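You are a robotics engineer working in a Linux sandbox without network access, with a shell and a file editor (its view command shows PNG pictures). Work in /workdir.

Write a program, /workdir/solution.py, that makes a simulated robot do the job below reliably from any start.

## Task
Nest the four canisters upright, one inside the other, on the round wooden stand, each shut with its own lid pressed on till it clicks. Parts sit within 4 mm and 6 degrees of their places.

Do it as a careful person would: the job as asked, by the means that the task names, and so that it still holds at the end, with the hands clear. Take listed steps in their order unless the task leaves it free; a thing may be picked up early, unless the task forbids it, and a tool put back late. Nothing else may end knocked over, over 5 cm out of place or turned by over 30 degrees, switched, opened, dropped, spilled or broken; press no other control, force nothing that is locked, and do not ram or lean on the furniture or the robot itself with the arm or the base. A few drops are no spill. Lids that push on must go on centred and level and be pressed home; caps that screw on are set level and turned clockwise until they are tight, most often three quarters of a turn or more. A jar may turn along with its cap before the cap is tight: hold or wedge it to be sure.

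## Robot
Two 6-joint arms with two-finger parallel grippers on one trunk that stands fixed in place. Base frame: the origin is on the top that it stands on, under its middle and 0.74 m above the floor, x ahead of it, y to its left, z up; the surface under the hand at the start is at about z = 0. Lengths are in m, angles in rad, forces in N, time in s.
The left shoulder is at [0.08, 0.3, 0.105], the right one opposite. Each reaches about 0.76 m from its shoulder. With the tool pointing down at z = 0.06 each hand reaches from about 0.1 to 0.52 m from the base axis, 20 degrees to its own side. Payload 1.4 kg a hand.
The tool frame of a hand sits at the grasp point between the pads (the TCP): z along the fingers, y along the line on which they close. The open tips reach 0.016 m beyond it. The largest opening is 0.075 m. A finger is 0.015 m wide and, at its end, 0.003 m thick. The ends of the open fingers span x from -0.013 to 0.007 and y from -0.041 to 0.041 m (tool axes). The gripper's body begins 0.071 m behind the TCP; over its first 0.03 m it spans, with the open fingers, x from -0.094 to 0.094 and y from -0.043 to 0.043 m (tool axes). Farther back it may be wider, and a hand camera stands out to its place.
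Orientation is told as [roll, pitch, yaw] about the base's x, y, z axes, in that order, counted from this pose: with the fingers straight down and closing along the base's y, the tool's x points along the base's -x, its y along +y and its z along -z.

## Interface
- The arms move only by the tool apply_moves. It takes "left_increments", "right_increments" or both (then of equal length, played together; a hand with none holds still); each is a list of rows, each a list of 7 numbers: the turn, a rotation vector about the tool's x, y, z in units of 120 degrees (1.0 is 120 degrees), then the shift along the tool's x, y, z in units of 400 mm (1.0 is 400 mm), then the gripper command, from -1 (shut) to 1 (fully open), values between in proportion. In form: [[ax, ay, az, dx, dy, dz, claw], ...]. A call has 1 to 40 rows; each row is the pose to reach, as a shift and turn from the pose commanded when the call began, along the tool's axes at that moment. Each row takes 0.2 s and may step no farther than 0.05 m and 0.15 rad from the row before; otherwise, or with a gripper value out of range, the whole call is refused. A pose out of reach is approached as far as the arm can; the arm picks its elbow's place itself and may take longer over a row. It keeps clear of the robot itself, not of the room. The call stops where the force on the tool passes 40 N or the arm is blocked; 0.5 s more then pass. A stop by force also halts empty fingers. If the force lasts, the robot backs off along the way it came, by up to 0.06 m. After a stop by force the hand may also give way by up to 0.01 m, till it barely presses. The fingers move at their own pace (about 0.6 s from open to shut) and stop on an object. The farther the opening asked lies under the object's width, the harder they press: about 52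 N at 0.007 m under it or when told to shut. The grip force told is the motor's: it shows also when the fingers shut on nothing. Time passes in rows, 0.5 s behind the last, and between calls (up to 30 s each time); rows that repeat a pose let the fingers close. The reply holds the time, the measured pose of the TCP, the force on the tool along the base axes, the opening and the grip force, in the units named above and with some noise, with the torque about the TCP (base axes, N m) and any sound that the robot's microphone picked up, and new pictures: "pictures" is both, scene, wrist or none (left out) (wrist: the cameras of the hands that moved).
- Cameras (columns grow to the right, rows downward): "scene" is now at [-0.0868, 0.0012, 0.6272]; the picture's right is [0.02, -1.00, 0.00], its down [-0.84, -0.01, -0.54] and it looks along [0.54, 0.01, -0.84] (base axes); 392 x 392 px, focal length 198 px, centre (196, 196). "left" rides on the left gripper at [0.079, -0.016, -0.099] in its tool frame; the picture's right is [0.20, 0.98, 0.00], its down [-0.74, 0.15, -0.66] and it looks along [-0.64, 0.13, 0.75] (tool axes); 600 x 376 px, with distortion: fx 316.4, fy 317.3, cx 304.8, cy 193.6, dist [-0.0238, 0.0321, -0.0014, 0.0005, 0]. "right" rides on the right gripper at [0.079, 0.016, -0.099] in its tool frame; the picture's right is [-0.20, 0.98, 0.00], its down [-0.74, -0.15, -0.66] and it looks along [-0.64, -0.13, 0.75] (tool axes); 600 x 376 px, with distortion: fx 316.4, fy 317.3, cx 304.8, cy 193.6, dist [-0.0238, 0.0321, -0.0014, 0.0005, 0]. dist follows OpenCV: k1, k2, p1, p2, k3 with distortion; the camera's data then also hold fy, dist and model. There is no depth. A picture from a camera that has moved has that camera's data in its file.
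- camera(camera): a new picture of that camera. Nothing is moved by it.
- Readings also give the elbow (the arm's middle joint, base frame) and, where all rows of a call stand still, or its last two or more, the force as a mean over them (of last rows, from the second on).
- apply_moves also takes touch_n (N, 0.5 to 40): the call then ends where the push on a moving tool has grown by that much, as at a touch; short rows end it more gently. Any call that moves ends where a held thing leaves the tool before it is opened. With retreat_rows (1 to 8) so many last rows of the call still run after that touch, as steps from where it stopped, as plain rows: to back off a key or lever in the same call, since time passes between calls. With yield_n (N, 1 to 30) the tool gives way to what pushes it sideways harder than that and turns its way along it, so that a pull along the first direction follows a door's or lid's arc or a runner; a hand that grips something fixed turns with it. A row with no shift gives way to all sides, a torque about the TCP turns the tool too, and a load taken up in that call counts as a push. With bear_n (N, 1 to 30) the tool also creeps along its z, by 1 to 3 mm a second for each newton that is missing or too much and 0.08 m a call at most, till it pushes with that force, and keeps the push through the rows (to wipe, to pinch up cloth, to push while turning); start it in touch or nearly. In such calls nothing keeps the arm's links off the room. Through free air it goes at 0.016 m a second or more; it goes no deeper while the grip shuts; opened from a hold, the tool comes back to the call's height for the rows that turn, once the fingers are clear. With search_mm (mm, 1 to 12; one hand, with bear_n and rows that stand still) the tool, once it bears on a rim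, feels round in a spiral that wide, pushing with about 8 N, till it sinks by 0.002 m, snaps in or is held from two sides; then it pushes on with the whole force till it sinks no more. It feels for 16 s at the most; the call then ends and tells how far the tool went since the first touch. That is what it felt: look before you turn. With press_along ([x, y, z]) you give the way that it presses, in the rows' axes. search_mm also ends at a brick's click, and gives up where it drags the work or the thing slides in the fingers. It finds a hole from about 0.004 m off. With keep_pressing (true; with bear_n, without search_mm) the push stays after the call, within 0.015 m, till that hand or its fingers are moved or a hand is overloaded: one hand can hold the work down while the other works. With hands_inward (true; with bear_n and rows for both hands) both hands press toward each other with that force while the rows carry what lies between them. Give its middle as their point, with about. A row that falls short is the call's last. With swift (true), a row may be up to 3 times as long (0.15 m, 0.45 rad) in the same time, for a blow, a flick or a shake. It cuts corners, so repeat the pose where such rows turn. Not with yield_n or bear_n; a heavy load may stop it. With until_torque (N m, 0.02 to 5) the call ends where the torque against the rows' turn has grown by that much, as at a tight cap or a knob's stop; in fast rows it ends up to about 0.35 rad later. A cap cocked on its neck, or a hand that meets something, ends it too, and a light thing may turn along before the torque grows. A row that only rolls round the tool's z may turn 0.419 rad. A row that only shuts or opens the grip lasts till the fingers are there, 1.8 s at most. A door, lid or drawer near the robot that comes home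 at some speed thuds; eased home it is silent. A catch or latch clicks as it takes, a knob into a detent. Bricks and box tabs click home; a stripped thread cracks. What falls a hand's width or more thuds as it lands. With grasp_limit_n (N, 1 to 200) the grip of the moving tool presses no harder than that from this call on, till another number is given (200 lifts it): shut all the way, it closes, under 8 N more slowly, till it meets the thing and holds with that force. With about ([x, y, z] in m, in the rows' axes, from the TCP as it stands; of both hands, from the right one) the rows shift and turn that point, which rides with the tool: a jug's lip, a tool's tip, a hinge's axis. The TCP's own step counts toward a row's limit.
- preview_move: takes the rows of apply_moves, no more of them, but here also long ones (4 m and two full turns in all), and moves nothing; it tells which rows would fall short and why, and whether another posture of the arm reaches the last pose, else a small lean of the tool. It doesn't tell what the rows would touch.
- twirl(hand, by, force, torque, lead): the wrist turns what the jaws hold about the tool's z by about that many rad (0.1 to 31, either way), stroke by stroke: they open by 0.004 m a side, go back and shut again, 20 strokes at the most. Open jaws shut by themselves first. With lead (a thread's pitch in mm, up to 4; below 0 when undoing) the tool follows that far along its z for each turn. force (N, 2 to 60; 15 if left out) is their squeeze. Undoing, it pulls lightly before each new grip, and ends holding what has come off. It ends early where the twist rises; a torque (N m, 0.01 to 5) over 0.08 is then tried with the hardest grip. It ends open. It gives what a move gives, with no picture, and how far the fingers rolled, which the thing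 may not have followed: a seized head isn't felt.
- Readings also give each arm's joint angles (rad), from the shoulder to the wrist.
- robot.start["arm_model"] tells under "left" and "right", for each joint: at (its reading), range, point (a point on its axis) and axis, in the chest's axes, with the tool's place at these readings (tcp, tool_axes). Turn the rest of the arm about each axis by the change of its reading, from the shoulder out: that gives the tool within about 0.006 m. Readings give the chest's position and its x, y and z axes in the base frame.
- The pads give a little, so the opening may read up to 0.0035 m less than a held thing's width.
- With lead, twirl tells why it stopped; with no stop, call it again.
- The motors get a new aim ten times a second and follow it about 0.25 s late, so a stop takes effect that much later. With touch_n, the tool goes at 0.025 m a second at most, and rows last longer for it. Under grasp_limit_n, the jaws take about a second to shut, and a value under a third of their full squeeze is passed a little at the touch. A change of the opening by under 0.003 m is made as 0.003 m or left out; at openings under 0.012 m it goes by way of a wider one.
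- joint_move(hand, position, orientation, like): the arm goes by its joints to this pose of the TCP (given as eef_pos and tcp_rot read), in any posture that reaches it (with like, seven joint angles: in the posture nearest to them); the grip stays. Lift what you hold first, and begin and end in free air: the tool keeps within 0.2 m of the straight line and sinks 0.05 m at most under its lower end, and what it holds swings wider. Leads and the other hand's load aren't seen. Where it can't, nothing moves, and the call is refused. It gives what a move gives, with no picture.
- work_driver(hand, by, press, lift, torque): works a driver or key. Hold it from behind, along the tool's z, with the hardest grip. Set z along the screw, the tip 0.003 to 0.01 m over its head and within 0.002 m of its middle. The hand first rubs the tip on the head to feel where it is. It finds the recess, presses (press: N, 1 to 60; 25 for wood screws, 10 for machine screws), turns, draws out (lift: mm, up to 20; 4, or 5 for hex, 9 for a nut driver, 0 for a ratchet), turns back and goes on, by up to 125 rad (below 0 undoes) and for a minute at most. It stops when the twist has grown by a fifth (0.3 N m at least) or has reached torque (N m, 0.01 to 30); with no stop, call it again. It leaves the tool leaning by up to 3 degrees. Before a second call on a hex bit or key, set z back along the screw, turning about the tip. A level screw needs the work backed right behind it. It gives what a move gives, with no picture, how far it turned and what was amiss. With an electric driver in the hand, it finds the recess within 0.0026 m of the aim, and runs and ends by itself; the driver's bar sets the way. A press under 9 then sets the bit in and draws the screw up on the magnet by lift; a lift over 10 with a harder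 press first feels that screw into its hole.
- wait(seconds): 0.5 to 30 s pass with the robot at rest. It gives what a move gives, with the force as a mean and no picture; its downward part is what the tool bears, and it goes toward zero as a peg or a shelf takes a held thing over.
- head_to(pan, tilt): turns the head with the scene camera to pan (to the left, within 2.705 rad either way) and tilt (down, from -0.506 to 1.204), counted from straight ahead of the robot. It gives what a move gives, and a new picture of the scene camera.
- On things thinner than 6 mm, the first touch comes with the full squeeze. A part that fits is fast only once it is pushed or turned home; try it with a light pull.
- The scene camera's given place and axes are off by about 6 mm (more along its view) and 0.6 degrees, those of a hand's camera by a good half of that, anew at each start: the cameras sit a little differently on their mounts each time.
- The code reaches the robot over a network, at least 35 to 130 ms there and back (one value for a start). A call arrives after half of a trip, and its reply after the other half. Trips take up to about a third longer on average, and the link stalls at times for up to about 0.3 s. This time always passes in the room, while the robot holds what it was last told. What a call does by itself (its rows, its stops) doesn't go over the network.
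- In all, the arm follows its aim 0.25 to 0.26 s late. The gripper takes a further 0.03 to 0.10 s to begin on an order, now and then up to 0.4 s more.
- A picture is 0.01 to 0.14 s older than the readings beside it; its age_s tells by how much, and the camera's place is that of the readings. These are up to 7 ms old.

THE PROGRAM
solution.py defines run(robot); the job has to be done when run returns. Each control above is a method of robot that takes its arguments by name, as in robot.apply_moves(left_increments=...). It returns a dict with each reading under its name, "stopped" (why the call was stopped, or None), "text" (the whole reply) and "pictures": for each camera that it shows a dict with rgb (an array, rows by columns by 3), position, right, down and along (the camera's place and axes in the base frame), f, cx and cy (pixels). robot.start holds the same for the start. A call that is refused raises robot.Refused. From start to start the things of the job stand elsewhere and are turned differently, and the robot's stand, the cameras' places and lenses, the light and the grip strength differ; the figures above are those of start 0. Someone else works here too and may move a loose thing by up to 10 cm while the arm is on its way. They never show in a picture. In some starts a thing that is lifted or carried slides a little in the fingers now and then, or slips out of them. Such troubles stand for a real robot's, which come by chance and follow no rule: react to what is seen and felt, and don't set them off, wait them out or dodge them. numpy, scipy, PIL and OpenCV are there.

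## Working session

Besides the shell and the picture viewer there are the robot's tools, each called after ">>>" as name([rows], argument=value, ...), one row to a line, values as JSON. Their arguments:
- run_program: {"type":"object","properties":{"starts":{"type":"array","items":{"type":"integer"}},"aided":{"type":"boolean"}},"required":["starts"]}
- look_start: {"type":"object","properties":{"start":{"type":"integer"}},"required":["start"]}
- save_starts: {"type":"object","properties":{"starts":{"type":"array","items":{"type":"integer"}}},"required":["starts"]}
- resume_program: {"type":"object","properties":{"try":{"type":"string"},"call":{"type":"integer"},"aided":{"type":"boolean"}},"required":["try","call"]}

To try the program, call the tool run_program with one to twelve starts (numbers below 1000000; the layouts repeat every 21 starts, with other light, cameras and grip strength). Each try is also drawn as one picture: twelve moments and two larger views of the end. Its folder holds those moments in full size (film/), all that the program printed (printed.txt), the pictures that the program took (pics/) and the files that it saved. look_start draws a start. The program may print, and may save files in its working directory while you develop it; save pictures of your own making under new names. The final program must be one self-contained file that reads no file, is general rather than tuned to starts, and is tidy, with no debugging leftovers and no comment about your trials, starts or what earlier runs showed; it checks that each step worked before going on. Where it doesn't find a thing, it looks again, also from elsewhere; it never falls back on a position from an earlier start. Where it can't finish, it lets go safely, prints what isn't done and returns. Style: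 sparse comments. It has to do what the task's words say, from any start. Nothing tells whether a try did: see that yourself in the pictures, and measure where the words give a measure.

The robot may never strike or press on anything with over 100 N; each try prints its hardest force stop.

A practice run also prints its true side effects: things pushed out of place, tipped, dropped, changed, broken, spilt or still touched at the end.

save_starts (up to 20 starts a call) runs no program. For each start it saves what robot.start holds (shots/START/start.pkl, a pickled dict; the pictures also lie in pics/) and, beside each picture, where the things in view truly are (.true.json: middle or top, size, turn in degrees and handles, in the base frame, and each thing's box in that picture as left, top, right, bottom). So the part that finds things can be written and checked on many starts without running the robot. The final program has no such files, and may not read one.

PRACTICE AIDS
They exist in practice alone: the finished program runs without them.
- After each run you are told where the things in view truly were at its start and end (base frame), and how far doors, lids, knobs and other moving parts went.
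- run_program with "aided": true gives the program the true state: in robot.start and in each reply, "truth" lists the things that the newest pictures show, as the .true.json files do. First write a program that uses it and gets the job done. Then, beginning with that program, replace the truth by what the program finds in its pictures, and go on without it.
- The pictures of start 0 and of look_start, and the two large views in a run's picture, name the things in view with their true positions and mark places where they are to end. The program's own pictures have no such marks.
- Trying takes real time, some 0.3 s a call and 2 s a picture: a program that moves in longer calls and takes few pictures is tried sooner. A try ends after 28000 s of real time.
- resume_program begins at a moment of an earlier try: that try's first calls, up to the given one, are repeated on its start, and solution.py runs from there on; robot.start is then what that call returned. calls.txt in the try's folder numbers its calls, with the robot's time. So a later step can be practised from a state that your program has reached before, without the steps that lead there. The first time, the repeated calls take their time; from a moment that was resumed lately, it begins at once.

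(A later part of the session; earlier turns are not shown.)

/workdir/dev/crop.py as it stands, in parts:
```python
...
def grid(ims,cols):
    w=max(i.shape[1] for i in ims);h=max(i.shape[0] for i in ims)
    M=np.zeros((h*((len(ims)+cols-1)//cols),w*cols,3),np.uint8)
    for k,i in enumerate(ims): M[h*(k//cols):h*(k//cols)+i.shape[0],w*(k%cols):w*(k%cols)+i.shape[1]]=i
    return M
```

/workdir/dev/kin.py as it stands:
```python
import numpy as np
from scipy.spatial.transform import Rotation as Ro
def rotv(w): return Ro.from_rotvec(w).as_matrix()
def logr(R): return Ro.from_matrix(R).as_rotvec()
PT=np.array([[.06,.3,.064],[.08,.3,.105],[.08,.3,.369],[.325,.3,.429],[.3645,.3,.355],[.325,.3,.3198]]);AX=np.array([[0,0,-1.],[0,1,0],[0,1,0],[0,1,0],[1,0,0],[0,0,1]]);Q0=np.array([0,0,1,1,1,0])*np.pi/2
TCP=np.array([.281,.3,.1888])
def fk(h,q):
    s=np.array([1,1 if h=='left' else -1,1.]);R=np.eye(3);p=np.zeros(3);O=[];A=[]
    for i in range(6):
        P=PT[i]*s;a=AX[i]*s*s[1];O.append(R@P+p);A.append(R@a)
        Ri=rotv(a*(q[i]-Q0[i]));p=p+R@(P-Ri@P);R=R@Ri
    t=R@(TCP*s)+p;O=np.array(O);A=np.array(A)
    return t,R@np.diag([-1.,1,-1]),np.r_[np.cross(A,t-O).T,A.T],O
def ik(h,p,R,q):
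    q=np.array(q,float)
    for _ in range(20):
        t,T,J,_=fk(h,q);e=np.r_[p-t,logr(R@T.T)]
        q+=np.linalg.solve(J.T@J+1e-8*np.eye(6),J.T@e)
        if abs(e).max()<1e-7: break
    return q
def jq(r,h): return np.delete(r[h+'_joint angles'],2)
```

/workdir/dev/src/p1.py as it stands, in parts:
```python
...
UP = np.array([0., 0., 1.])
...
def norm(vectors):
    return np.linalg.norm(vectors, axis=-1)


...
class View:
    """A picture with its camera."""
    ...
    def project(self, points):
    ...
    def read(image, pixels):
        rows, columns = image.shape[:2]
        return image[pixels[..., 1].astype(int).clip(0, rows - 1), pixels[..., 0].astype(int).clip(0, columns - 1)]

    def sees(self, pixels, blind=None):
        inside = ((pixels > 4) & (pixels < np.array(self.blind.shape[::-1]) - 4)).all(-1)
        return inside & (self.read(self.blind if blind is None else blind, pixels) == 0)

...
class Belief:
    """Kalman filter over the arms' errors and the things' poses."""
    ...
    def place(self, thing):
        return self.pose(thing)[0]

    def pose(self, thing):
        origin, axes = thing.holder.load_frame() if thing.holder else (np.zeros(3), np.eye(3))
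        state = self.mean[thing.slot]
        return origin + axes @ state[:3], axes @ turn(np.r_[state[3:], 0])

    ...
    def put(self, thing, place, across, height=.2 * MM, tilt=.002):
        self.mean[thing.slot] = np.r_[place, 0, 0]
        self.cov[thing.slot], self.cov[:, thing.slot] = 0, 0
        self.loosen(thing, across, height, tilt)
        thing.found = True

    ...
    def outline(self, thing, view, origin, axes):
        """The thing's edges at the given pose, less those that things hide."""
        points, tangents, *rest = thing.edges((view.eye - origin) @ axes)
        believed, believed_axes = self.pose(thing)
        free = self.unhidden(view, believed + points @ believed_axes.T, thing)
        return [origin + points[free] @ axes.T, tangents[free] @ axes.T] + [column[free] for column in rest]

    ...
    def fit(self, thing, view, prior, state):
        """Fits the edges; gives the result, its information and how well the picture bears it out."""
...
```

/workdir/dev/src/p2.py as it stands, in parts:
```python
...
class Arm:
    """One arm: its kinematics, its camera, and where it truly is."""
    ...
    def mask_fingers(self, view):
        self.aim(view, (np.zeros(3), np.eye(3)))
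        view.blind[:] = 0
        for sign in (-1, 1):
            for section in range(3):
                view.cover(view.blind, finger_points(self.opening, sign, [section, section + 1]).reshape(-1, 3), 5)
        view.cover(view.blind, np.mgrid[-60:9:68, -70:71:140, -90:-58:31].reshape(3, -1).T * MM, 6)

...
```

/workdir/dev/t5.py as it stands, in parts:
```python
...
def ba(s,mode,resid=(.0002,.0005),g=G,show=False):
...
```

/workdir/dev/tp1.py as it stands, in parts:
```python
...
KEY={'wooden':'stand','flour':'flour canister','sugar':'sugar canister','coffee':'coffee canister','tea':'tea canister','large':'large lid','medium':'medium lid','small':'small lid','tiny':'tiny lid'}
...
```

```bash
cd /workdir/dev && cat tp1.py && cat fit.py && cat t5.py && cat list.txt | head -60
```

```text
import pickle,json,time,sys
exec(open('src/p1.py').read()+open('src/p2.py').read())
np.set_printoptions(precision=1,suppress=True,linewidth=200)
KEY={'wooden':'stand','flour':'flour canister','sugar':'sugar canister','coffee':'coffee canister','tea':'tea canister','large':'large lid','medium':'medium lid','small':'small lid','tiny':'tiny lid'}
def scene_view(r,arms):
    v=View(r['pictures']['scene'])
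    for a in arms:
        a.read(r);m,rad=a.links(a.joints);hm,hr=a.hand(a.opening);p,R=a.pose()
        for c,q in zip(m,rad):
            u=v.project(c);cv2.circle(v.blind,tuple(u.round().astype(int).tolist()),int((q+.012)*v.picture['f']/max((c-v.eye)@v.axes[:,2],.05)),1,-1)
        v.cover(v.blind,p+hm@R.T,3)
    return v
if __name__=='__main__':
  ims=[]
  for s in range(0,40):
    if s==26: continue
    r=pickle.load(open(f'../shots/{s}/start.pkl','rb'));T={KEY[t['name'].split()[0]]:np.array(t['centre']) for t in json.load(open(f'../shots/{s}/pics/000_scene.true.json'))['things']}
    B=Belief();arms=[Arm(n,B) for n in('left','right')];v=scene_view(r,arms);out=[];t0=time.time()
    if s==0:
        for a in arms: print(a.joints*1e3,np.delete(r[a.name+'_joint angles'],2)*1e3,(a.skeleton(a.joints)[2][0]-a.reading[0])*1e3,abs(a.skeleton(a.joints)[2][1]-a.reading[1]).max())
    for t in [B.things[n] for n in ('flour canister','sugar canister','coffee canister','stand','large lid','medium lid','small lid','tiny lid','tea canister')]:
        p,sc=B.spot(t,v);e=norm((p-T[t.name])[:2])*1e3 if t.name in T else -1
        out.append('%s %.2f/%d%s'%(t.name[:3],sc,e,'!' if e>25 else ' '))
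        if sc>.35: B.put(t,p,.01)
    print(s,' '.join(out),'%.1fs'%(time.time()-t0))
    im=r['pictures']['scene']['rgb'][:,:,::-1].copy();im[v.blind>0]=im[v.blind>0]//2+np.uint8([60,0,0]);ims.append(im)
  from crop import grid
  cv2.imwrite('m0.png',grid(ims[:12],4))
import numpy as np,cv2,pickle
from scipy.spatial.transform import Rotation as Ro
from geo import *
MM=1e-3
G=dict(wall=2.,floor=4.,skirt=12.,knob_r=12.,knob_z=26.,rec_r=80.,rec_z=12.,s1=.8,s2=.62)
def shape(name,size,g=G):
    R=size[0]/2;H=size[2]
    if 'lid' in name:
        s=g['skirt']*MM;k=g['knob_r']*MM
        return dict(rings=[(R,s,'top'),(R,0,'foot'),(k,g['knob_z']*MM,'knob')],sides=[(R,0,s)],shells=[(R-.3*MM,0,s-.3*MM),(k-MM,s,H-3*MM)],discs=[(0,R-.3*MM,s-.3*MM),(0,k-.3*MM,g['knob_z']*MM-.3*MM)])
    if 'stand' in name:
        r=g['rec_r']*MM;z=g['rec_z']*MM
        return dict(rings=[(R,H,'top'),(R,0,'foot'),(r,H,'rec'),(r,z,'recfloor')],sides=[(R,0,H)],shells=[(R-.3*MM,0,H-.3*MM),(r+.3*MM,0,H-.3*MM)],discs=[(0,R-.3*MM,z-.3*MM)])
    w=g['wall']*MM
    return dict(rings=[(R,H,'top'),(R-w,H,'inner'),(R,0,'foot')],sides=[(R,0,H)],shells=[(R-w/2,0,H-.3*MM)],discs=[(0,R-w/2,1*MM)])
def contour(sh,o,eye,n=72):
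    P=[];T=[];K=[]
    for r,z,k in sh['rings']:
        m=n if r>.02 else 24
        a=np.arange(m)*2*np.pi/m
        P.append(o+np.c_[r*np.cos(a),r*np.sin(a),np.full(m,z)]);T.append(np.c_[-np.sin(a),np.cos(a),0*a]);K+=[k]*m
    d=eye[:2]-o[:2];D=np.hypot(*d)
    for r,z0,z1 in sh['sides']:
        if D<r*1.05: continue
        z=np.linspace(z0,z1,int((z1-z0)/.006)+3)[1:-1]
        for s in(-1,1):
            a=np.arctan2(d[1],d[0])+s*np.arccos(r/D)
            P.append(o+np.c_[0*z+r*np.cos(a),0*z+r*np.sin(a),z]);T.append(np.tile([0,0,1.],(len(z),1)));K+=['side']*len(z)
    return np.vstack(P),np.vstack(T),np.array(K)
def hidden(P,eye,sh,o):
    P=P-o;D=eye-o-P;hid=np.zeros(len(P),bool)
    a=D[:,0]**2+D[:,1]**2+1e-12;b=P[:,0]*D[:,0]+P[:,1]*D[:,1];c=P[:,0]**2+P[:,1]**2
    for r,z0,z1 in sh['shells']:
        q=b*b-a*(c-r*r);s=np.sqrt(np.maximum(q,0))
        for t in((-b-s)/a,(-b+s)/a):
            z=P[:,2]+t*D[:,2];hid|=(q>0)&(t>1e-4)&(t<1)&(z>z0)&(z<z1)
    for r0,r1,z in sh['discs']:
        t=(z-P[:,2])/D[:,2];q=a*t*t+2*b*t+c;hid|=(t>1e-4)&(t<1)&(q<r1*r1)
    return hid
def feat(rgb):
    return cv2.GaussianBlur(np.log(rgb.astype(np.float32)+25),(0,0),.7)
def edges(F,u,n,L):
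    s=np.arange(-L-1,L+1.01,.5,dtype=np.float32);t=np.c_[-n[:,1],n[:,0]]
    pr=0
    for k in(-1.5,0,1.5):
        X=(u+k*t)[:,None,:]+s[None,:,None]*n[:,None,:]-.5
        pr=pr+cv2.remap(F,X[...,0].astype(np.float32),X[...,1].astype(np.float32),cv2.INTER_CUBIC,borderMode=cv2.BORDER_REPLICATE)/3
    g=pr[:,2:]-pr[:,:-2];m=g.mean(2,keepdims=True);g=np.sqrt((m[...,0]**2)+3*((g-m)**2).sum(2))
    a,b,c=g[:,:-2],g[:,1:-1],g[:,2:];pk=(b>=a)&(b>c)&(b>.015)
    pos=s[2:-2]+.25*(a-c)/np.minimum(a-2*b+c,-1e-9)*pk
    return pos,np.where(pk,b,0)
def fingermask(c,h,w):
    m=np.zeros((376,600),np.uint8);d=(0.075-w)/.075*88
    for poly in ([(228+d,125),(245+d,135),(200+1.9*d,376),(40+1.9*d,376),(45+1.9*d,275)],[(385-d,152),(410-d,152),(570-1.9*d,376),(365-1.9*d,376)],[(0,340),(600,340),(600,376),(0,376)],[(310,312),(560,330),(560,376),(310,376)]):
        cv2.fillPoly(m,[np.array(poly,np.int32)],1)
    m=cv2.dilate(m,np.ones((25,25),np.uint8))
    return (m if h=='left' else m[:,::-1])>0
def scene_pts(c,truth,p,R,mask,g=G):
    objs=[(shape(t['name'],t['size'],g),np.array([*t['centre'][:2],t['foot_top_z'][0]])) for t in truth]
    out=[contour(s,o,p) for s,o in objs];I=np.concatenate([np.full(len(a[0]),i) for i,a in enumerate(out)])
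    P,T,K=[np.concatenate([a[j] for a in out]) for j in range(3)]
    u=proj(c,P,p,R);H,W=c['rgb'].shape[:2]
    ok=((P-p)@R[:,2]>.02)&(u[:,0]>4)&(u[:,0]<W-4)&(u[:,1]>4)&(u[:,1]<H-4)
    for s,o in objs: ok&=~hidden(P,p,s,o)
    ok[ok]=~mask[u[ok,1].astype(int),u[ok,0].astype(int)]
    P,T,K,I,u=P[ok],T[ok],K[ok],I[ok],u[ok]
    t=proj(c,P+1e-4*T,p,R)-u;t/=np.linalg.norm(t,axis=1)[:,None]+1e-12
    return P,K,I,u,np.c_[t[:,1],-t[:,0]]
def fitcam(c,truth,mask,p=None,R=None,sig=(8,6,4,3,2,1.5,1,1,.7,.7),g=G):
    F=feat(c['rgb']);p=np.array(c['position']) if p is None else p;R=camR(c) if R is None else R
    p0,R0=p.copy(),R.copy()
    for s in sig:
        P,K,I,u,n=scene_pts(c,truth,p,R,mask,g)
        pos,st=edges(F,u,n,max(3,2.5*s))
        sc=st/(st+.08)*np.exp(-.5*(pos/s)**2);j=sc.argmax(1);ar=np.arange(len(j));d=pos[ar,j];w=sc[ar,j]*np.where(K=='foot',.1,1)
        X=(P-p)@R;a=np.c_[n*c['f']/X[:,2:],-(n*X[:,:2]).sum(1)*c['f']/X[:,2]**2]@R.T
        J=np.c_[-a,np.cross(a,P-p)]
        x0=np.r_[p-p0,Ro.from_matrix(R@R0.T).as_rotvec()];W0=np.diag([1/.01**2]*3+[1/.06**2]*3)*max(s,1)**2
        Hs=J.T@(w[:,None]*J)+W0
        x=np.linalg.solve(Hs,J.T@(w*d)-W0@x0)
        p=p+x[:3];R=Ro.from_rotvec(x[3:]).as_matrix()@R
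    return p,R,dict(P=P,K=K,I=I,u=u,n=n,d=d,w=w,sd=np.sqrt(np.diag(np.linalg.inv(Hs))),a=a)
def boxcam(c,truth,h):
    from scipy.optimize import least_squares
    p0=np.array(c['position']);R0=camR(c);H,W=c['rgb'].shape[:2]
    def f(x):
        p=p0+x[:3];R=Ro.from_rotvec(x[3:]).as_matrix()@R0;e=list(x/np.r_[[.01]*3,[.06]*3])
        return e
def draw(c,o,s=2):
    im=cv2.resize(c['rgb'][:,:,::-1].copy(),None,fx=s,fy=s,interpolation=cv2.INTER_CUBIC)
    for u,w in zip(o['u']*s,o['w']): cv2.circle(im,(int(u[0]),int(u[1])),1,(255,255,0) if w>.05 else (0,0,255),-1)
    return im
from fit import *
from kin import *
import sys
np.set_printoptions(precision=2,suppress=True,linewidth=220)
def basis(h,q,c,mode):
    t,T,J,O=fk(h,q);pc=np.array(c['position']);A=J[3:].T;cols=[];sd=[];nm=[]
    def rot(a,o): return np.r_[np.cross(a,pc-o),a]
    def add(n,v,s): cols.append(v);sd.append(s);nm.append(n)
    for k in range(3): add('bt',np.r_[np.eye(3)[k],0,0,0],.006)
    for k in range(3): add('br',rot(np.eye(3)[k],O[0]*[1,1,0]),.02)
    for k in range(3): add('ct',np.r_[T[:,k],0,0,0],.005)
    for k in range(3): add('cr',rot(T[:,k],pc),.01)
    for k in range(1,6): add('q%d'%k,rot(A[k],O[k]),.03)
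    if 'g' in mode:
        for k in range(6): add('g%d'%k,rot(A[k],O[k])*(q[k]-[0,.3,1.5,1.2,1.57,0][k]),.02)
    if 'f' in mode:
        M=[(O[1]+O[2])/2,(O[2]+O[3])/2,(O[5]+t)/2];m=[1.2,1.,1.1]
        for k,js in((1,(0,1,2)),(2,(1,2)),(3,(2,))): add('f%d'%k,rot(A[k],O[k])*sum(np.cross(M[j]-O[k],[0,0,-9.8*m[j]])@A[k] for j in js),.004)
    if 's' in mode:
        for k in range(4): add('s%d'%k,rot(A[k],O[k])*np.sin(2*q[k]),.005);add('c%d'%k,rot(A[k],O[k])*np.cos(2*q[k]),.005)
    if 'l' in mode:
        for k in(1,2): add('l%d'%k,np.r_[(O[k+1]-O[k]),0,0,0],.01)
        add('tw',rot((O[2]-O[1])/.264,O[1]),.01);add('tw',rot((O[3]-O[2])/.25,O[2]),.01);add('tw',rot(np.cross(A[0],A[1]),O[1]),.01)
    return np.array(cols).T,np.array(sd),nm
def ba(s,mode,resid=(.0002,.0005),g=G,show=False):
    L=pickle.load(open(f'../runs/007_start{s}/log.pkl','rb'));V=pickle.load(open(f'fit{s}.pkl','rb'))
    truth=[dict(t) for t in L[0]['truth']];C0=np.array([t['centre'][:2] for t in truth]);vs=[]
    for i,h,p,R,o in V:
        r=L[i];c=dict(r['pictures'][h]);q=ik(h,*pose(r,h),jq(r,h));B,sd,nm=basis(h,q,c,mode)
        vs.append(dict(i=i,c=c,B=B,p=p,R=R,F=feat(c['rgb']),m=fingermask(c,h,r[h+'_gripper_width']),K0=(c['f'],c['fy'],c['cx'],c['cy']),q=q))
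    nb=len(sd);N=nb+18+3;x=np.zeros(N);SD=np.r_[sd,[.0003]*18,[.01,2,2] if 'k' in mode else [1e-9]*3]
    for it,sg in enumerate((2,3,3,2,2,1.5,1,1,.7,.7,.7)):
        H=np.diag(1/SD**2);b=-x/SD**2;W=np.diag(1/np.repeat(resid,3)**2)
        for k,t in enumerate(truth): t['centre']=list(C0[k]+x[nb+2*k:nb+2*k+2])+[0]
        for v in vs:
            c=v['c'];f,fy,cx,cy=v['K0'];c['f']=f*(1+x[-3]);c['fy']=fy*(1+x[-3]);c['cx']=cx+x[-2];c['cy']=cy+x[-1];p,R=v['p'],v['R']
            P,K,I,u,n=scene_pts(c,truth,p,R,v['m'],g);pos,st=edges(v['F'],u,n,max(3,2.5*sg))
            sc=st/(st+.08)*np.exp(-.5*(pos/sg)**2);j=sc.argmax(1);ar=np.arange(len(j));d=pos[ar,j];w=sc[ar,j]*np.where((K=='foot'),.02,1)*np.where(np.isin(K,['knob','recfloor']),.1,1)
            X=(P-p)@R;a=np.c_[n*c['f']/X[:,2:],-(n*X[:,:2]).sum(1)*c['f']/X[:,2]**2]@R.T
            Jc=np.c_[-a,np.cross(a,P-p)];Jx=np.zeros((len(d),N));Jx[ar,nb+2*I]=a[:,0];Jx[ar,nb+2*I+1]=a[:,1];Jx[:,-3]=(n*(u-[cx,cy])).sum(1);Jx[:,-2:]=n
            e=np.r_[p-c['position'],logr(R@camR(c).T)]-v['B']@x[:nb];Bf=np.c_[v['B'],np.zeros((6,N-nb))]
            Hcc=Jc.T@(w[:,None]*Jc)+W;Hcx=Jc.T@(w[:,None]*Jx)-W@Bf;bc=Jc.T@(w*d)-W@e;iH=np.linalg.inv(Hcc)
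            H+=Jx.T@(w[:,None]*Jx)+Bf.T@W@Bf-Hcx.T@iH@Hcx;b+=Jx.T@(w*d)+Bf.T@W@e-Hcx.T@iH@bc
            v.update(iH=iH,Hcx=Hcx,bc=bc,e=e,o=dict(P=P,K=K,I=I,u=u,n=n,d=d,w=w,a=a,sc=sc[ar,j]))
        dx=np.linalg.solve(H,b);x+=dx
        for v in vs:
            dc=v['iH']@(v['bc']-v['Hcx']@dx);v['p']=v['p']+dc[:3];v['R']=rotv(dc[3:])@v['R']
    E=np.array([v['e'] for v in vs])*1e3
    print(s,mode,'score %.4f'%np.mean(np.concatenate([v['o']['sc'] for v in vs])),'resid rms',E.std(0),'K',x[-3:]*[100,1,1])
    if show: print('  ',' '.join('%s %.1f'%(n,a*1e3) for n,a in zip(nm,x)))
    return vs,truth
if __name__=='__main__':
    for s in (0,3,17):
        for mode in ('','k','f','g','l','s','fgls','fglsk'): ba(s,mode,show=mode in('','f','g','fgls'))
0 L [0.3962, 0.2957, 0.1154] R [0.3979, -0.2958, 0.1206] [0.016, 0.995] [-0.0868  0.0012  0.6272] 198.1 [-0.0001, 0.0001, 0.1048]
     wooden stand [0.465, -0.042, 0.011] [0.196, 0.196, 0.022] 0
     flour canister [0.174, -0.15, 0.062] [0.156, 0.156, 0.123] 0
     sugar canister [0.195, 0.091, 0.048] [0.124, 0.124, 0.096] 0
     coffee canister [0.243, 0.283, 0.035] [0.092, 0.092, 0.069] 0
     tea canister [0.487, -0.395, 0.021] [0.06, 0.06, 0.042] 0
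     large canister lid [0.485, 0.16, 0.014] [0.164, 0.164, 0.028] 0
     medium canister lid [0.537, -0.239, 0.014] [0.132, 0.132, 0.028] 0
     small canister lid [0.607, -0.439, 0.014] [0.1, 0.1, 0.028] 0
     tiny canister lid [0.458, 0.323, 0.014] [0.068, 0.068, 0.028] 0
1 L [0.1887, 0.628, 0.1127] R [0.397, -0.2959, 0.1208] [0.387, 0.902] [-0.0868  0.0299  0.6342] 179.0 [0.0002, 0.0001, 0.1051]
     wooden stand [0.375, 0.25, 0.011] [0.196, 0.196, 0.022] 0
     flour canister [0.631, 0.381, 0.062] [0.156, 0.156, 0.123] 0
     sugar canister [0.55, -0.002, 0.048] [0.124, 0.124, 0.096] 0
     coffee canister [0.436, -0.195, 0.035] [0.092, 0.092, 0.069] 0
     tea canister [0.496, 0.644, 0.021] [0.06, 0.06, 0.042] 0
     large canister lid [0.332, 0.012, 0.014] [0.164, 0.164, 0.028] 0
     medium canister lid [0.402, 0.466, 0.014] [0.132, 0.132, 0.028] 0
     small canister lid [0.131, 0.531, 0.014] [0.1, 0.1, 0.028] 0
     tiny canister lid [0.259, -0.206, 0.014] [0.068, 0.068, 0.028] 0
2 L [0.3977, 0.296, 0.1159] R [0.1858, -0.5265, 0.123] [-0.265, 0.976] [-0.0882 -0.0195  0.6287] 200.2 [0.0, -0.0, 0.1051]
     wooden stand [0.425, -0.15, 0.011] [0.196, 0.196, 0.022] 0
     flour canister [0.305, -0.407, 0.062] [0.156, 0.156, 0.123] 0
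     sugar canister [0.21, -0.068, 0.048] [0.124, 0.124, 0.096] 0
     coffee canister [0.296, 0.178, 0.035] [0.092, 0.092, 0.069] 0
     tea canister [0.37, -0.591, 0.021] [0.06, 0.06, 0.042] 0
     large canister lid [0.608, 0.06, 0.014] [0.164, 0.164, 0.028] 0
     medium canister lid [0.563, -0.347, 0.014] [0.132, 0.132, 0.028] 0
     small canister lid [0.483, -0.485, 0.014] [0.1, 0.1, 0.028] 0
     tiny canister lid [0.507, 0.284, 0.014] [0.068, 0.068, 0.028] 0
3 L [0.1872, 0.6261, 0.1184] R [0.3973, -0.2963, 0.1208] [0.288, 0.827] [-0.0802  0.0237  0.6403] 159.9 [0.0001, -0.0, 0.1051]
     wooden stand [0.38, 0.248, 0.011] [0.196, 0.196, 0.022] 0
     flour canister [0.474, 0.466, 0.062] [0.156, 0.156, 0.123] 0
     sugar canister [0.618, 0.17, 0.048] [0.124, 0.124, 0.096] 0
     coffee canister [0.44, 0.011, 0.035] [0.092, 0.092, 0.069] 0
     tea canister [0.369, 0.613, 0.021] [0.06, 0.06, 0.042] 0
     large canister lid [0.26, 0.028, 0.014] [0.164, 0.164, 0.028] 0
     medium canister lid [0.286, 0.435, 0.014] [0.132, 0.132, 0.028] 0
     small canister lid [0.214, 0.598, 0.014] [0.1, 0.1, 0.028] 0
     tiny canister lid [0.414, -0.218, 0.014] [0.068, 0.068, 0.028] 0
4 L [0.3971, 0.2954, 0.122] R [0.3973, -0.2963, 0.124] [-0.239, 1.031] [-0.0913 -0.0168  0.6246] 181.9 [-0.0001, -0.0, 0.105]
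     wooden stand [0.404, -0.162, 0.011] [0.196, 0.196, 0.022] 0
     flour canister [0.333, -0.405, 0.062] [0.156, 0.156, 0.123] 0
     sugar canister [0.165, -0.104, 0.048] [0.124, 0.124, 0.096] 0
     coffee canister [0.087, 0.084, 0.035] [0.092, 0.092, 0.069] 0
     tea canister [0.666, -0.404, 0.021] [0.06, 0.06, 0.042] 0
     large canister lid [0.309, 0.038, 0.014] [0.164, 0.164, 0.028] 0
     medium canister lid [0.597, -0.053, 0.014] [0.132, 0.132, 0.028] 0
     small canister lid [0.696, -0.263, 0.014] [0.1, 0.1, 0.028] 0
     tiny canister lid [0.285, 0.221, 0.014] [0.068, 0.068, 0.028] 0
5 L [0.3951, 0.296, 0.1185] R [0.1773, -0.5344, 0.1203] [-0.284, 1.094] [-0.0965 -0.0187  0.6203] 186.6 [-0.0, 0.0001, 0.105]
     wooden stand [0.459, -0.156, 0.011] [0.196, 0.196, 0.022] 0
     flour canister [0.314, -0.404, 0.062] [0.156, 0.156, 0.123] 0
     sugar canister [0.166, -0.075, 0.048] [0.124, 0.124, 0.096] 0
     coffee canister [0.389, 0.183, 0.035] [0.092, 0.092, 0.069] 0
     tea canister [0.396, -0.593, 0.021] [0.06, 0.06, 0.042] 0
     large canister lid [0.678, 0.001, 0.014] [0.164, 0.164, 0.028] 0
     medium canister lid [0.505, -0.335, 0.014] [0.132, 0.132, 0.028] 0
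     small canister lid [0.559, -0.484, 0.014] [0.1, 0.1, 0.028] 0
     tiny canister lid [0.523, 0.171, 0.014] [0.068, 0.068, 0.028] 0
```

```bash
cd /workdir/dev && timeout 500 python3 tp3.py 2>&1 | cut -c1-220 | head -100
```

```text
mount [ 3.5 -3.1 -1.6 -4.9  1.3 -2.4]
tea+ 0.65/0.59 d16.0 med+ 0.63/0.58 d11.5 0.1s
tea+ 0.68/0.68 d5.5 sma+ 0.61/0.70 d7.8 0.1s
tea+ 0.64/0.77 d5.5 sma+ 0.61/0.63 d3.4 0.1s
tea+ 0.66/0.71 d5.3 sma+ 0.60/0.71 d4.4 0.1s
tea+ 0.67/0.76 d2.4 med+ 0.57/0.22 d3.2 sma+ 0.58/0.64 d4.1 0.2s
tea+ 0.68/0.65 d1.8 med+ 0.64/0.59 d2.5 sma+ 0.63/0.75 d2.5 0.2s
tea+ 0.67/0.56 d3.5 med+ 0.66/0.92 d2.6 sma+ 0.62/0.70 d3.7 0.2s
tea+ 0.69/0.76 d4.6 med+ 0.63/0.50 d3.8 sma+ 0.60/0.80 d3.6 0.2s
sta+ 0.50/0.20 d16.5 flo+ 0.70/0.73 d22.5 tea+ 0.68/0.63 d4.7 med+ 0.67/0.45 d2.8 sma+ 0.45/0.80 d1.6 0.3s
sta+ 0.54/0.60 d3.0 tea+ 0.59/0.59 d3.1 med+ 0.67/0.53 d1.7 sma+ 0.58/0.72 d3.0 0.2s
sta+ 0.53/0.61 d1.4 tea+ 0.64/0.57 d2.0 med+ 0.66/0.68 d2.4 sma+ 0.62/0.73 d1.7 0.2s
sta+ 0.52/0.58 d3.1 tea+ 0.61/0.72 d4.9 med+ 0.66/0.41 d2.7 sma+ 0.57/0.82 d3.9 0.2s
sta+ 0.49/0.59 d2.2 flo+ 0.68/0.90 d0.9 tea+ 0.66/0.76 d6.1 med+ 0.57/0.37 d1.5 sma+ 0.61/0.85 d0.7 0.3s
sta+ 0.56/0.48 d1.3 tea+ 0.63/0.68 d3.1 lar- 0.66/0.06 d15.2 med+ 0.67/0.56 d1.9 sma+ 0.56/0.88 d3.3 0.3s
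sta+ 0.57/0.51 d1.6 lar+ 0.37/0.85 d18.5 med+ 0.63/0.67 d1.9 sma+ 0.39/0.74 d0.5 0.2s
sta+ 0.54/0.50 d0.5 flo+ 0.70/0.86 d1.2 tea+ 0.62/0.74 d1.4 lar- 0.67/0.04 d9.6 med+ 0.66/0.46 d1.8 sma+ 0.54/0.88 d3.6 0.3s
sta+ 0.60/0.33 d1.9 flo+ 0.64/0.93 d2.6 med+ 0.66/0.43 d1.9 0.2s
sta+ 0.54/0.52 d1.7 flo+ 0.72/0.86 d1.2 sug+ 0.71/0.59 d10.2 cof+ 0.75/0.80 d12.9 lar- 0.65/0.20 d7.9 med+ 0.62/0.56 d1.8 0.4s
sta+ 0.53/0.49 d1.2 sug+ 0.47/0.45 d0.2 cof+ 0.66/0.56 d0.9 lar+ 0.58/0.32 d7.3 med+ 0.50/0.47 d0.8 0.3s
sta+ 0.53/0.56 d1.3 flo+ 0.62/0.91 d0.3 sug+ 0.74/0.59 d1.8 cof+ 0.76/0.86 d7.1 lar+ 0.65/0.23 d2.5 med+ 0.62/0.45 d1.9 0.3s
sta+ 0.48/0.50 d1.3 flo+ 0.56/0.86 d1.8 med+ 0.52/0.25 d1.5 0.2s
sta+ 0.50/0.58 d1.6 flo+ 0.69/0.88 d0.8 sug+ 0.74/0.55 d1.0 lar- 0.63/0.16 d0.9 tin- 0.60/-0.05 d9.4 0.3s
sta+ 0.50/0.50 d1.9 sug+ 0.62/0.49 d1.2 lar- 0.66/0.13 d1.4 tin- 0.61/0.01 d10.2 0.3s
sta+ 0.54/0.72 d2.1 flo+ 0.57/0.91 d1.1 sug+ 0.73/0.63 d1.0 lar- 0.64/0.12 d2.1 0.3s
sta+ 0.58/0.55 d4.4 flo+ 0.65/0.38 d2.3 lar? 0.69/-0.48 d1.2 med+ 0.65/0.68 d1.6 0.3s
sta+ 0.56/0.66 d2.3 flo+ 0.60/0.41 d0.9 tea+ 0.60/0.46 d1.6 med+ 0.66/0.55 d1.3 sma+ 0.42/0.78 d0.7 0.3s
sta+ 0.49/0.55 d2.1 tea? 0.57/0.66 d4.7 med+ 0.67/0.51 d2.3 sma+ 0.49/0.78 d2.0 0.2s
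sta+ 0.47/0.54 d1.6 tea+ 0.65/0.73 d6.4 med+ 0.61/0.63 d3.1 sma+ 0.57/0.72 d4.4 0.2s
resid mm [ 0.9  3.1  3.5 10.1  9.1  2.1  1.9  5. ] shift [-1.3 -0.5]
[  1.8   1.5  -5.3  -6.9 -20.2 -10.   -0.5  -2.9  40.8  -6.6   8.    0.5   6.5   7.5  -2.8   0.8  -2.3   0.9  -0.    2.5   1.1   6.1  -2.8  -3.6  -4.7  -1.2  -0.1  -1.2   3.7  -2.3   1. ] [-0.4  0.6  1.8]
mount [ 2.4 -1.6  0.7 -6.3  0.8 -2.6]
sta+ 0.40/0.58 d27.5 flo+ 0.48/0.39 d23.7 tea+ 0.69/0.79 d20.9 med+ 0.60/0.94 d8.4 sma+ 0.54/0.90 d10.6 0.3s
flo+ 0.63/0.53 d5.5 tea+ 0.67/0.71 d5.2 sma+ 0.62/0.91 d1.9 0.2s
flo+ 0.55/0.48 d1.4 tea+ 0.66/0.63 d2.9 sma+ 0.58/0.83 d1.5 0.2s
flo+ 0.65/0.63 d5.3 tea+ 0.69/0.79 d7.0 med+ 0.65/0.88 d1.4 sma+ 0.53/0.89 d3.5 0.2s
sta+ 0.47/0.56 d2.8 flo+ 0.59/0.51 d5.5 tea+ 0.61/0.80 d2.5 med+ 0.60/0.94 d0.7 sma+ 0.52/0.86 d1.1 0.3s
sta+ 0.50/0.83 d2.2 flo+ 0.69/0.53 d3.4 sug+ 0.56/0.76 d10.8 tea+ 0.62/0.71 d7.3 med+ 0.68/0.89 d1.1 0.3s
flo+ 0.60/0.52 d1.8 sug+ 0.58/0.76 d1.9 tea+ 0.58/0.53 d1.0 0.2s
sta+ 0.48/0.85 d2.5 flo+ 0.67/0.64 d1.7 sug+ 0.58/0.77 d2.2 tea+ 0.65/0.74 d8.4 med+ 0.64/0.90 d1.3 0.3s
sta+ 0.47/0.60 d0.7 flo+ 0.60/0.42 d1.5 cof+ 0.60/0.56 d13.1 tea+ 0.59/0.71 d2.3 lar+ 0.61/0.85 d6.1 med+ 0.59/0.93 d0.6 0.4s
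sta+ 0.53/0.88 d0.9 flo+ 0.62/0.51 d2.4 sug+ 0.66/0.68 d3.3 cof+ 0.61/0.58 d1.5 0.3s
sta+ 0.48/0.83 d1.4 flo+ 0.66/0.54 d2.4 sug+ 0.64/0.64 d2.4 0.2s
sta+ 0.51/0.89 d1.0 flo+ 0.61/0.57 d2.0 sug+ 0.67/0.81 d3.1 cof+ 0.63/0.66 d2.0 med+ 0.62/0.86 d1.7 0.3s
sta+ 0.50/0.60 d2.0 flo+ 0.64/0.56 d1.4 lar+ 0.66/0.64 d1.9 med+ 0.51/0.89 d0.7 tin- 0.57/-0.03 d2.2 0.3s
sta+ 0.58/0.89 d1.0 sug+ 0.74/0.79 d1.3 cof+ 0.67/0.70 d2.4 lar+ 0.66/0.88 d1.3 tin- 0.55/0.08 d1.4 0.3s
sta+ 0.56/0.89 d4.1 sug+ 0.73/0.59 d3.0 cof+ 0.61/0.54 d2.0 0.2s
sta+ 0.55/0.88 d0.4 flo+ 0.64/0.61 d4.0 sug+ 0.68/0.79 d1.1 cof+ 0.70/0.83 d5.1 lar+ 0.65/0.89 d2.5 tin- 0.58/0.12 d1.6 0.4s
sta+ 0.37/0.78 d3.0 cof+ 0.72/0.89 d0.8 lar+ 0.67/0.57 d1.7 0.2s
sta? 0.55/0.73 d3.8 sug+ 0.65/0.74 d3.3 cof+ 0.69/0.80 d2.4 lar+ 0.68/0.93 d0.8 0.3s
sug+ 0.69/0.59 d4.2 cof+ 0.68/0.65 d2.3 lar+ 0.65/0.88 d1.0 0.2s
sta? 0.52/0.72 d3.9 sug+ 0.65/0.73 d3.2 cof+ 0.72/0.89 d2.7 lar+ 0.66/0.93 d1.0 tin+ 0.51/0.32 d3.9 0.3s
sta? 0.39/0.65 d2.7 sug+ 0.68/0.72 d1.8 lar+ 0.67/0.55 d2.6 tin+ 0.62/0.26 d1.1 0.2s
cof+ 0.69/0.79 d1.1 lar+ 0.65/0.93 d1.8 tin+ 0.63/0.28 d0.5 0.2s
cof+ 0.67/0.66 d2.0 lar+ 0.64/0.90 d1.3 tin+ 0.62/0.33 d2.2 0.2s
cof+ 0.70/0.86 d3.1 lar+ 0.64/0.92 d1.5 tin+ 0.62/0.21 d1.9 0.2s
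sta+ 0.53/0.83 d3.7 sug+ 0.68/0.41 d3.5 med+ 0.51/0.89 d3.1 sma+ 0.55/0.62 d1.3 0.3s
sta+ 0.54/0.78 d2.2 cof+ 0.48/0.59 d2.6 tea+ 0.58/0.63 d1.1 med+ 0.53/0.87 d1.4 0.2s
sta+ 0.60/0.88 d1.6 sug+ 0.73/0.69 d2.2 cof+ 0.58/0.79 d2.2 lar+ 0.67/0.85 d1.5 tin+ 0.55/0.21 d4.1 0.3s
sta+ 0.60/0.85 d1.1 sug+ 0.70/0.56 d1.3 cof+ 0.72/0.80 d2.3 lar+ 0.69/0.51 d1.9 tin? 0.56/-0.53 d3.4 0.3s
resid mm [ 1.3  3.6  6.9  5.6 11.   3.   2.4  4.5  7.5] shift [ 2.6 -0.2]
[ -5.2   1.6  -2.2   1.8  -7.5 -11.3 -12.8   5.6 -26.3   2.   40.1  10.7   2.    3.3  -2.5  -5.7  -3.5   1.6  -1.9   4.5  10.4  -0.2   4.    9.3   2.2  -0.1   0.    0.3  -1.   -3.5  -3. ] [-0.7  0.7  1.2]
mount [-0.   3.7  1.7 -2.5  2.6 -4.8]
sta+ 0.41/0.73 d17.2 cof+ 0.43/0.84 d60.3 lar+ 0.37/0.80 d20.6 tin+ 0.29/0.90 d36.4 0.3s
sug+ 0.50/0.67 d10.2 cof+ 0.64/0.59 d26.8 lar+ 0.66/0.91 d12.6 tin+ 0.59/0.47 d21.0 0.2s
cof+ 0.55/0.61 d5.7 tin+ 0.56/0.55 d8.7 0.1s
sug+ 0.57/0.61 d6.9 cof+ 0.67/0.76 d2.5 lar+ 0.66/0.92 d3.4 tin+ 0.56/0.27 d1.8 0.2s
sta+ 0.31/0.67 d2.6 cof+ 0.71/0.79 d5.9 lar+ 0.68/0.73 d2.6 0.2s
sta+ 0.61/0.90 d3.5 sug+ 0.67/0.59 d5.7 cof+ 0.65/0.68 d1.6 lar+ 0.68/0.92 d2.7 tin+ 0.55/0.51 d1.7 0.3s
sug+ 0.53/0.62 d2.4 cof+ 0.60/0.50 d2.9 tin+ 0.52/0.54 d2.7 0.2s
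sta+ 0.57/0.86 d5.0 sug+ 0.66/0.66 d2.0 cof+ 0.68/0.80 d3.7 lar+ 0.68/0.93 d2.1 tin+ 0.53/0.32 d3.9 0.3s
sta+ 0.49/0.61 d1.1 cof+ 0.66/0.57 d0.2 lar+ 0.66/0.68 d1.4 tin- 0.49/0.15 d2.1 0.2s
sta+ 0.58/0.90 d1.7 sug+ 0.74/0.73 d1.4 cof+ 0.66/0.67 d2.9 lar+ 0.64/0.89 d0.6 0.3s
sta+ 0.54/0.87 d4.1 sug+ 0.71/0.61 d1.1 cof+ 0.65/0.58 d1.0 0.2s
sta+ 0.56/0.88 d1.2 sug+ 0.69/0.78 d2.8 cof+ 0.67/0.78 d3.4 lar+ 0.64/0.89 d0.9 0.3s
sta+ 0.48/0.59 d1.7 cof+ 0.66/0.72 d4.0 lar+ 0.67/0.68 d1.1 med+ 0.65/0.88 d10.6 0.3s
sta+ 0.53/0.85 d1.7 flo+ 0.70/0.62 d43.5 sug+ 0.73/0.72 d1.5 tea+ 0.64/0.77 d29.9 0.3s
sta+ 0.50/0.84 d3.1 flo+ 0.61/0.48 d1.4 sug+ 0.68/0.54 d1.4 tea? 0.55/0.62 d8.5 0.3s
sta+ 0.48/0.85 d0.9 flo+ 0.69/0.64 d3.2 sug+ 0.69/0.76 d2.1 tea+ 0.69/0.78 d8.4 0.3s
sta+ 0.39/0.59 d0.9 sug+ 0.69/0.74 d3.6 med+ 0.67/0.92 d1.9 sma+ 0.58/0.48 d10.8 0.3s
sta+ 0.48/0.73 d1.0 flo+ 0.60/0.67 d2.8 sug+ 0.64/0.79 d3.5 tea+ 0.70/0.81 d5.4 sma+ 0.51/0.84 d0.6 0.3s
flo+ 0.60/0.60 d2.0 tea+ 0.68/0.70 d2.4 0.1s
sta+ 0.47/0.72 d2.8 flo+ 0.61/0.69 d3.0 sug+ 0.66/0.78 d2.9 tea+ 0.68/0.87 d7.9 sma+ 0.55/0.86 d1.9 0.3s
sta+ 0.48/0.50 d1.5 med+ 0.69/0.93 d0.9 sma+ 0.56/0.63 d0.7 0.2s
flo+ 0.73/0.82 d2.5 tea+ 0.69/0.84 d8.6 sma+ 0.54/0.81 d0.9 0.2s
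flo+ 0.68/0.61 d1.9 tea+ 0.63/0.72 d2.6 sma+ 0.57/0.89 d1.6 0.2s
flo+ 0.70/0.81 d0.2 tea+ 0.68/0.88 d10.1 sma+ 0.57/0.75 d0.8 0.2s
sta+ 0.49/0.93 d4.7 med+ 0.62/0.62 d2.4 sma? 0.47/0.13 d1.5 0.2s
sta+ 0.53/0.87 d0.7 sug+ 0.69/0.58 d1.9 0.2s
sta+ 0.55/0.75 d2.3 sug? 0.70/0.70 d4.8 cof+ 0.68/0.71 d5.5 lar+ 0.68/0.52 d2.0 tin+ 0.51/0.20 d3.6 0.3s
sta+ 0.58/0.71 d1.7 cof+ 0.63/0.85 d3.5 lar+ 0.65/0.25 d2.3 0.2s
resid mm [ 3.3  5.7  5.1  8.1 13.4  2.5  3.2  4.7  4.2] shift [-5.5  4.5]
[  7.6  -1.6  -5.6  -4.5 -24.2  17.6 -13.   -9.4  58.2 -11.2  19.7   7.6  -1.9  10.    2.7   1.   -4.2   3.7   0.8   7.4   3.   -2.4  -2.2 -10.2   0.   -1.7  -0.8   1.3  -2.3  -0.9   3.6] [-0.6 -0.4  0.7]
```

```bash
cd /workdir/dev && cat > tp4.py <<'EOF'
from tp1 import *
import t5,fit as F
for s,h in ((0,'right'),(3,'left'),(17,'right')):
    vs,truth=t5.ba(s,'fglsk')
    L=pickle.load(open(f'../runs/007_start{s}/log.pkl','rb'))
    B=Belief();a=Arm(h,B)
    for t in truth: B.put(B.things[KEY[t['name'].split()[0]]],np.array([*t['centre'][:2],0]),.001)
    res={}
    for v in vs:
        r=L[v['i']];V=View(v['c']);a.read(r);a.mask_fingers(V);V.eye=v['p'];V.axes=v['R']
        for t in B.present:
            if not t.found: continue
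            pr=np.diag(np.r_[.005,.005,.005,.003,.003,1e-4,.1,.1,.3]**2)
            o=B.fit(t,V,pr,np.zeros(9))
            if o and o[3]>.4:
                d=B.place(t)+UP*t.top-V.eye;D=norm(d);d/=D
                res.setdefault(t.name,[]).append([D*1e3,o[0][:3]@d*1e3,norm(np.cross(o[0][:3],d))*1e3,o[0][8]*10,*(o[0][:3]*1e3)])
    for n,x in res.items():
        x=np.array(x);print(n,len(x),x.mean(0),x.std(0))
EOF
timeout 550 python3 tp4.py
```

```text
0 fglsk score 0.4719 resid rms [0.12 0.23 0.09 0.31 0.25 0.67] K [0.1  0.06 0.62]
tea canister 26 [374.34   9.15   0.75  -5.79   6.92  -3.3   -4.67] [34.69  3.71  0.37  1.95  2.94  2.01  2.23]
medium lid 32 [407.58  -0.4    0.34  -0.28  -0.32  -0.07   0.24] [39.04  0.74  0.13  0.61  0.64  0.33  0.41]
small lid 25 [487.33  -0.69   0.41  -0.51  -0.56   0.19   0.34] [38.91  0.87  0.21  0.53  0.76  0.49  0.41]
stand 28 [399.23  -0.98   0.84  -3.2   -0.6   -0.82   0.32] [35.2   2.33  0.41  3.84  1.65  1.09  1.49]
flour canister 11 [162.56   0.21   0.37  -1.09  -0.06   0.2   -0.  ] [27.83  0.35  0.27  1.17  0.37  0.36  0.26]
large lid 22 [527.8   -0.15   0.61   0.84  -0.    -0.19   0.09] [36.1   1.52  0.46  0.54  0.99  1.12  0.79]
tiny lid 5 [623.93   1.76   0.84  -0.11   1.23   1.2   -0.4 ] [44.09  1.31  0.42  0.78  1.37  0.59  0.6 ]
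sugar canister 8 [304.83   1.65   0.86  -2.41   0.62   1.34  -0.7 ] [42.45  2.84  0.61  3.06  1.31  2.06  1.8 ]
coffee canister 6 [477.29   6.58   1.18  -5.12   1.5    6.37  -1.37] [44.66  6.25  0.22  1.59  1.69  5.57  2.32]
3 fglsk score 0.3945 resid rms [0.16 0.23 0.12 0.29 0.27 0.59] K [-0.27 -0.17 -2.39]
flour canister 24 [358.67   4.33   1.    -4.98   3.62   2.24  -1.03] [47.6   2.21  0.5   2.38  1.76  1.43  0.7 ]
tea canister 10 [392.58  10.71   0.99  -6.61   4.8    8.02  -5.1 ] [56.83  4.86  0.24  1.01  2.6   3.51  2.6 ]
medium lid 12 [293.33   0.2    0.39  -0.08   0.11   0.13  -0.11] [36.54  1.38  0.3   0.55  0.86  0.67  0.98]
small lid 7 [355.77   1.18   0.43  -0.72  -0.01   0.94  -0.73] [66.47  0.77  0.17  0.37  0.34  0.49  0.65]
stand 26 [293.79   0.54   0.73  -6.94   0.63   0.34  -0.23] [29.89  1.26  0.47  1.97  1.03  0.42  0.9 ]
sugar canister 26 [447.85   6.68   1.06  -2.98   6.32  -0.67  -1.88] [44.2   2.89  0.72  1.98  2.66  1.07  1.56]
coffee canister 25 [372.56   5.43   0.74  -3.97   3.8   -2.94  -2.25] [33.02  3.46  0.34  2.11  2.9   1.99  1.28]
large lid 22 [301.56  -1.6    0.58  -0.17  -0.55   1.02   1.14] [26.64  2.25  0.47  0.9   1.03  1.52  1.47]
tiny lid 7 [531.81   0.6    0.83  -0.03   0.11  -0.8    0.17] [41.35  0.96  0.31  0.41  0.85  0.63  0.52]
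17 fglsk score 0.3682 resid rms [0.15 0.29 0.11 0.38 0.28 0.69] K [-0.12 -1.85 -3.97]
stand 32 [293.35   0.38   0.9   -5.86   0.47   0.41  -0.25] [32.84  1.78  0.6   2.38  1.17  0.57  1.53]
coffee canister 23 [350.83   4.95   0.57  -4.22   3.45  -2.51  -2.31] [42.01  2.48  0.28  2.74  1.98  1.56  1.08]
large lid 22 [300.81   0.82   0.57  -0.68   0.6   -0.39  -0.57] [36.16  2.06  0.4   0.79  0.95  1.16  1.51]
tiny lid 9 [437.    -1.86   0.55  -0.96  -0.84   1.23   1.12] [57.4   1.06  0.36  0.63  0.7   0.89  0.51]
sugar canister 24 [410.47   6.69   1.14  -3.73   6.32  -0.28  -2.09] [41.03  3.37  0.54  2.02  3.25  1.09  1.23]
flour canister 19 [414.37   7.14   1.42  -4.87   4.9    4.71  -1.92] [35.08  1.22  0.61  1.07  1.31  1.68  0.62]
medium lid 4 [254.63   0.9    1.33   0.42   0.07   0.69  -0.95] [22.52  1.64  1.15  0.65  1.1   0.78  1.84]
tea canister 8 [466.6   17.31   1.29  -4.55   9.53  12.49  -6.86] [43.79  7.35  0.35  0.93  4.8   5.4   3.09]
small lid 8 [336.13   3.01   1.06  -1.92   0.78   2.01  -2.39] [50.53  1.07  0.64  0.57  0.55  0.81  0.67]
```

```bash
cd /workdir/dev && cat > tp5.py <<'EOF'
from tp1 import *
import t5
from crop import grid
out={}
for s,h in ((0,'right'),(3,'left'),(17,'right')):
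    vs,truth=t5.ba(s,'fglsk')
    L=pickle.load(open(f'../runs/007_start{s}/log.pkl','rb'))
    out[s]=(h,truth,[dict(c=v['c'],p=v['p'],R=v['R'],r={k:x for k,x in L[v['i']].items() if k not in('pictures','truth')}) for v in vs])
pickle.dump(out,open('cal.pkl','wb'))
EOF
timeout 550 python3 tp5.py; cat crop.py
cat > tp6.py <<'EOF'
from tp1 import *
from crop import grid
C=pickle.load(open('cal.pkl','rb'));ims=[]
for s in C:
  h,truth,vs=C[s]
  B=Belief();a=Arm(h,B)
  for t in truth: B.put(B.things[KEY[t['name'].split()[0]]],np.array([*t['centre'][:2],0]),.001)
  for n in ('tea canister','coffee canister'):
    t=B.things[n];best=None
    for v in vs:
        V=View(v['c']);a.read(v['r']);a.mask_fingers(V);V.eye=v['p'];V.axes=v['R']
        o=B.outline(t,V,*B.pose(t));u=V.project(o[0]);sh=V.sees(u).mean();D=norm(V.eye-B.place(t))
        if sh>.9 and (best is None or D<best[0]): best=(D,V,o,u)
    if not best: continue
    D,V,o,u=best;c=(u.min(0)+u.max(0))/2;w=int((u.max(0)-u.min(0)).max()/2+6);k=400/(2*w)
    M=np.array([[k,0,200-k*(c[0]-.5)-.5],[0,k,200-k*(c[1]-.5)-.5]])
    im=cv2.warpAffine(V.picture['rgb'][:,:,::-1].copy(),M,(400,400),flags=cv2.INTER_CUBIC)
    for p,cv in zip((u-c)*k+200,o[3]): cv2.circle(im,(int(p[0]),int(p[1])),1,(255,255,0) if cv>0 else (255,0,255),-1)
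    ims.append(im)
cv2.imwrite('m0.png',grid(ims,3))
EOF
python3 tp6.py
```

```text
0 fglsk score 0.4719 resid rms [0.12 0.23 0.09 0.31 0.25 0.67] K [0.1  0.06 0.62]
3 fglsk score 0.3945 resid rms [0.16 0.23 0.12 0.29 0.27 0.59] K [-0.27 -0.17 -2.39]
17 fglsk score 0.3682 resid rms [0.15 0.29 0.11 0.38 0.28 0.69] K [-0.12 -1.85 -3.97]
import sys,cv2,numpy as np
def crop(f,x0,y0,x1,y1,s,gamma=1,flip=False):
    im=cv2.imread(f)[y0:y1,x0:x1]
    im=(255*(im/255.)**gamma).astype(np.uint8)
    im=cv2.resize(im,None,fx=s,fy=s,interpolation=cv2.INTER_CUBIC)
    return im[::-1,::-1].copy() if flip else im
def grid(ims,cols):
    w=max(i.shape[1] for i in ims);h=max(i.shape[0] for i in ims)
    M=np.zeros((h*((len(ims)+cols-1)//cols),w*cols,3),np.uint8)
    for k,i in enumerate(ims): M[h*(k//cols):h*(k//cols)+i.shape[0],w*(k%cols):w*(k%cols)+i.shape[1]]=i
    return M
```

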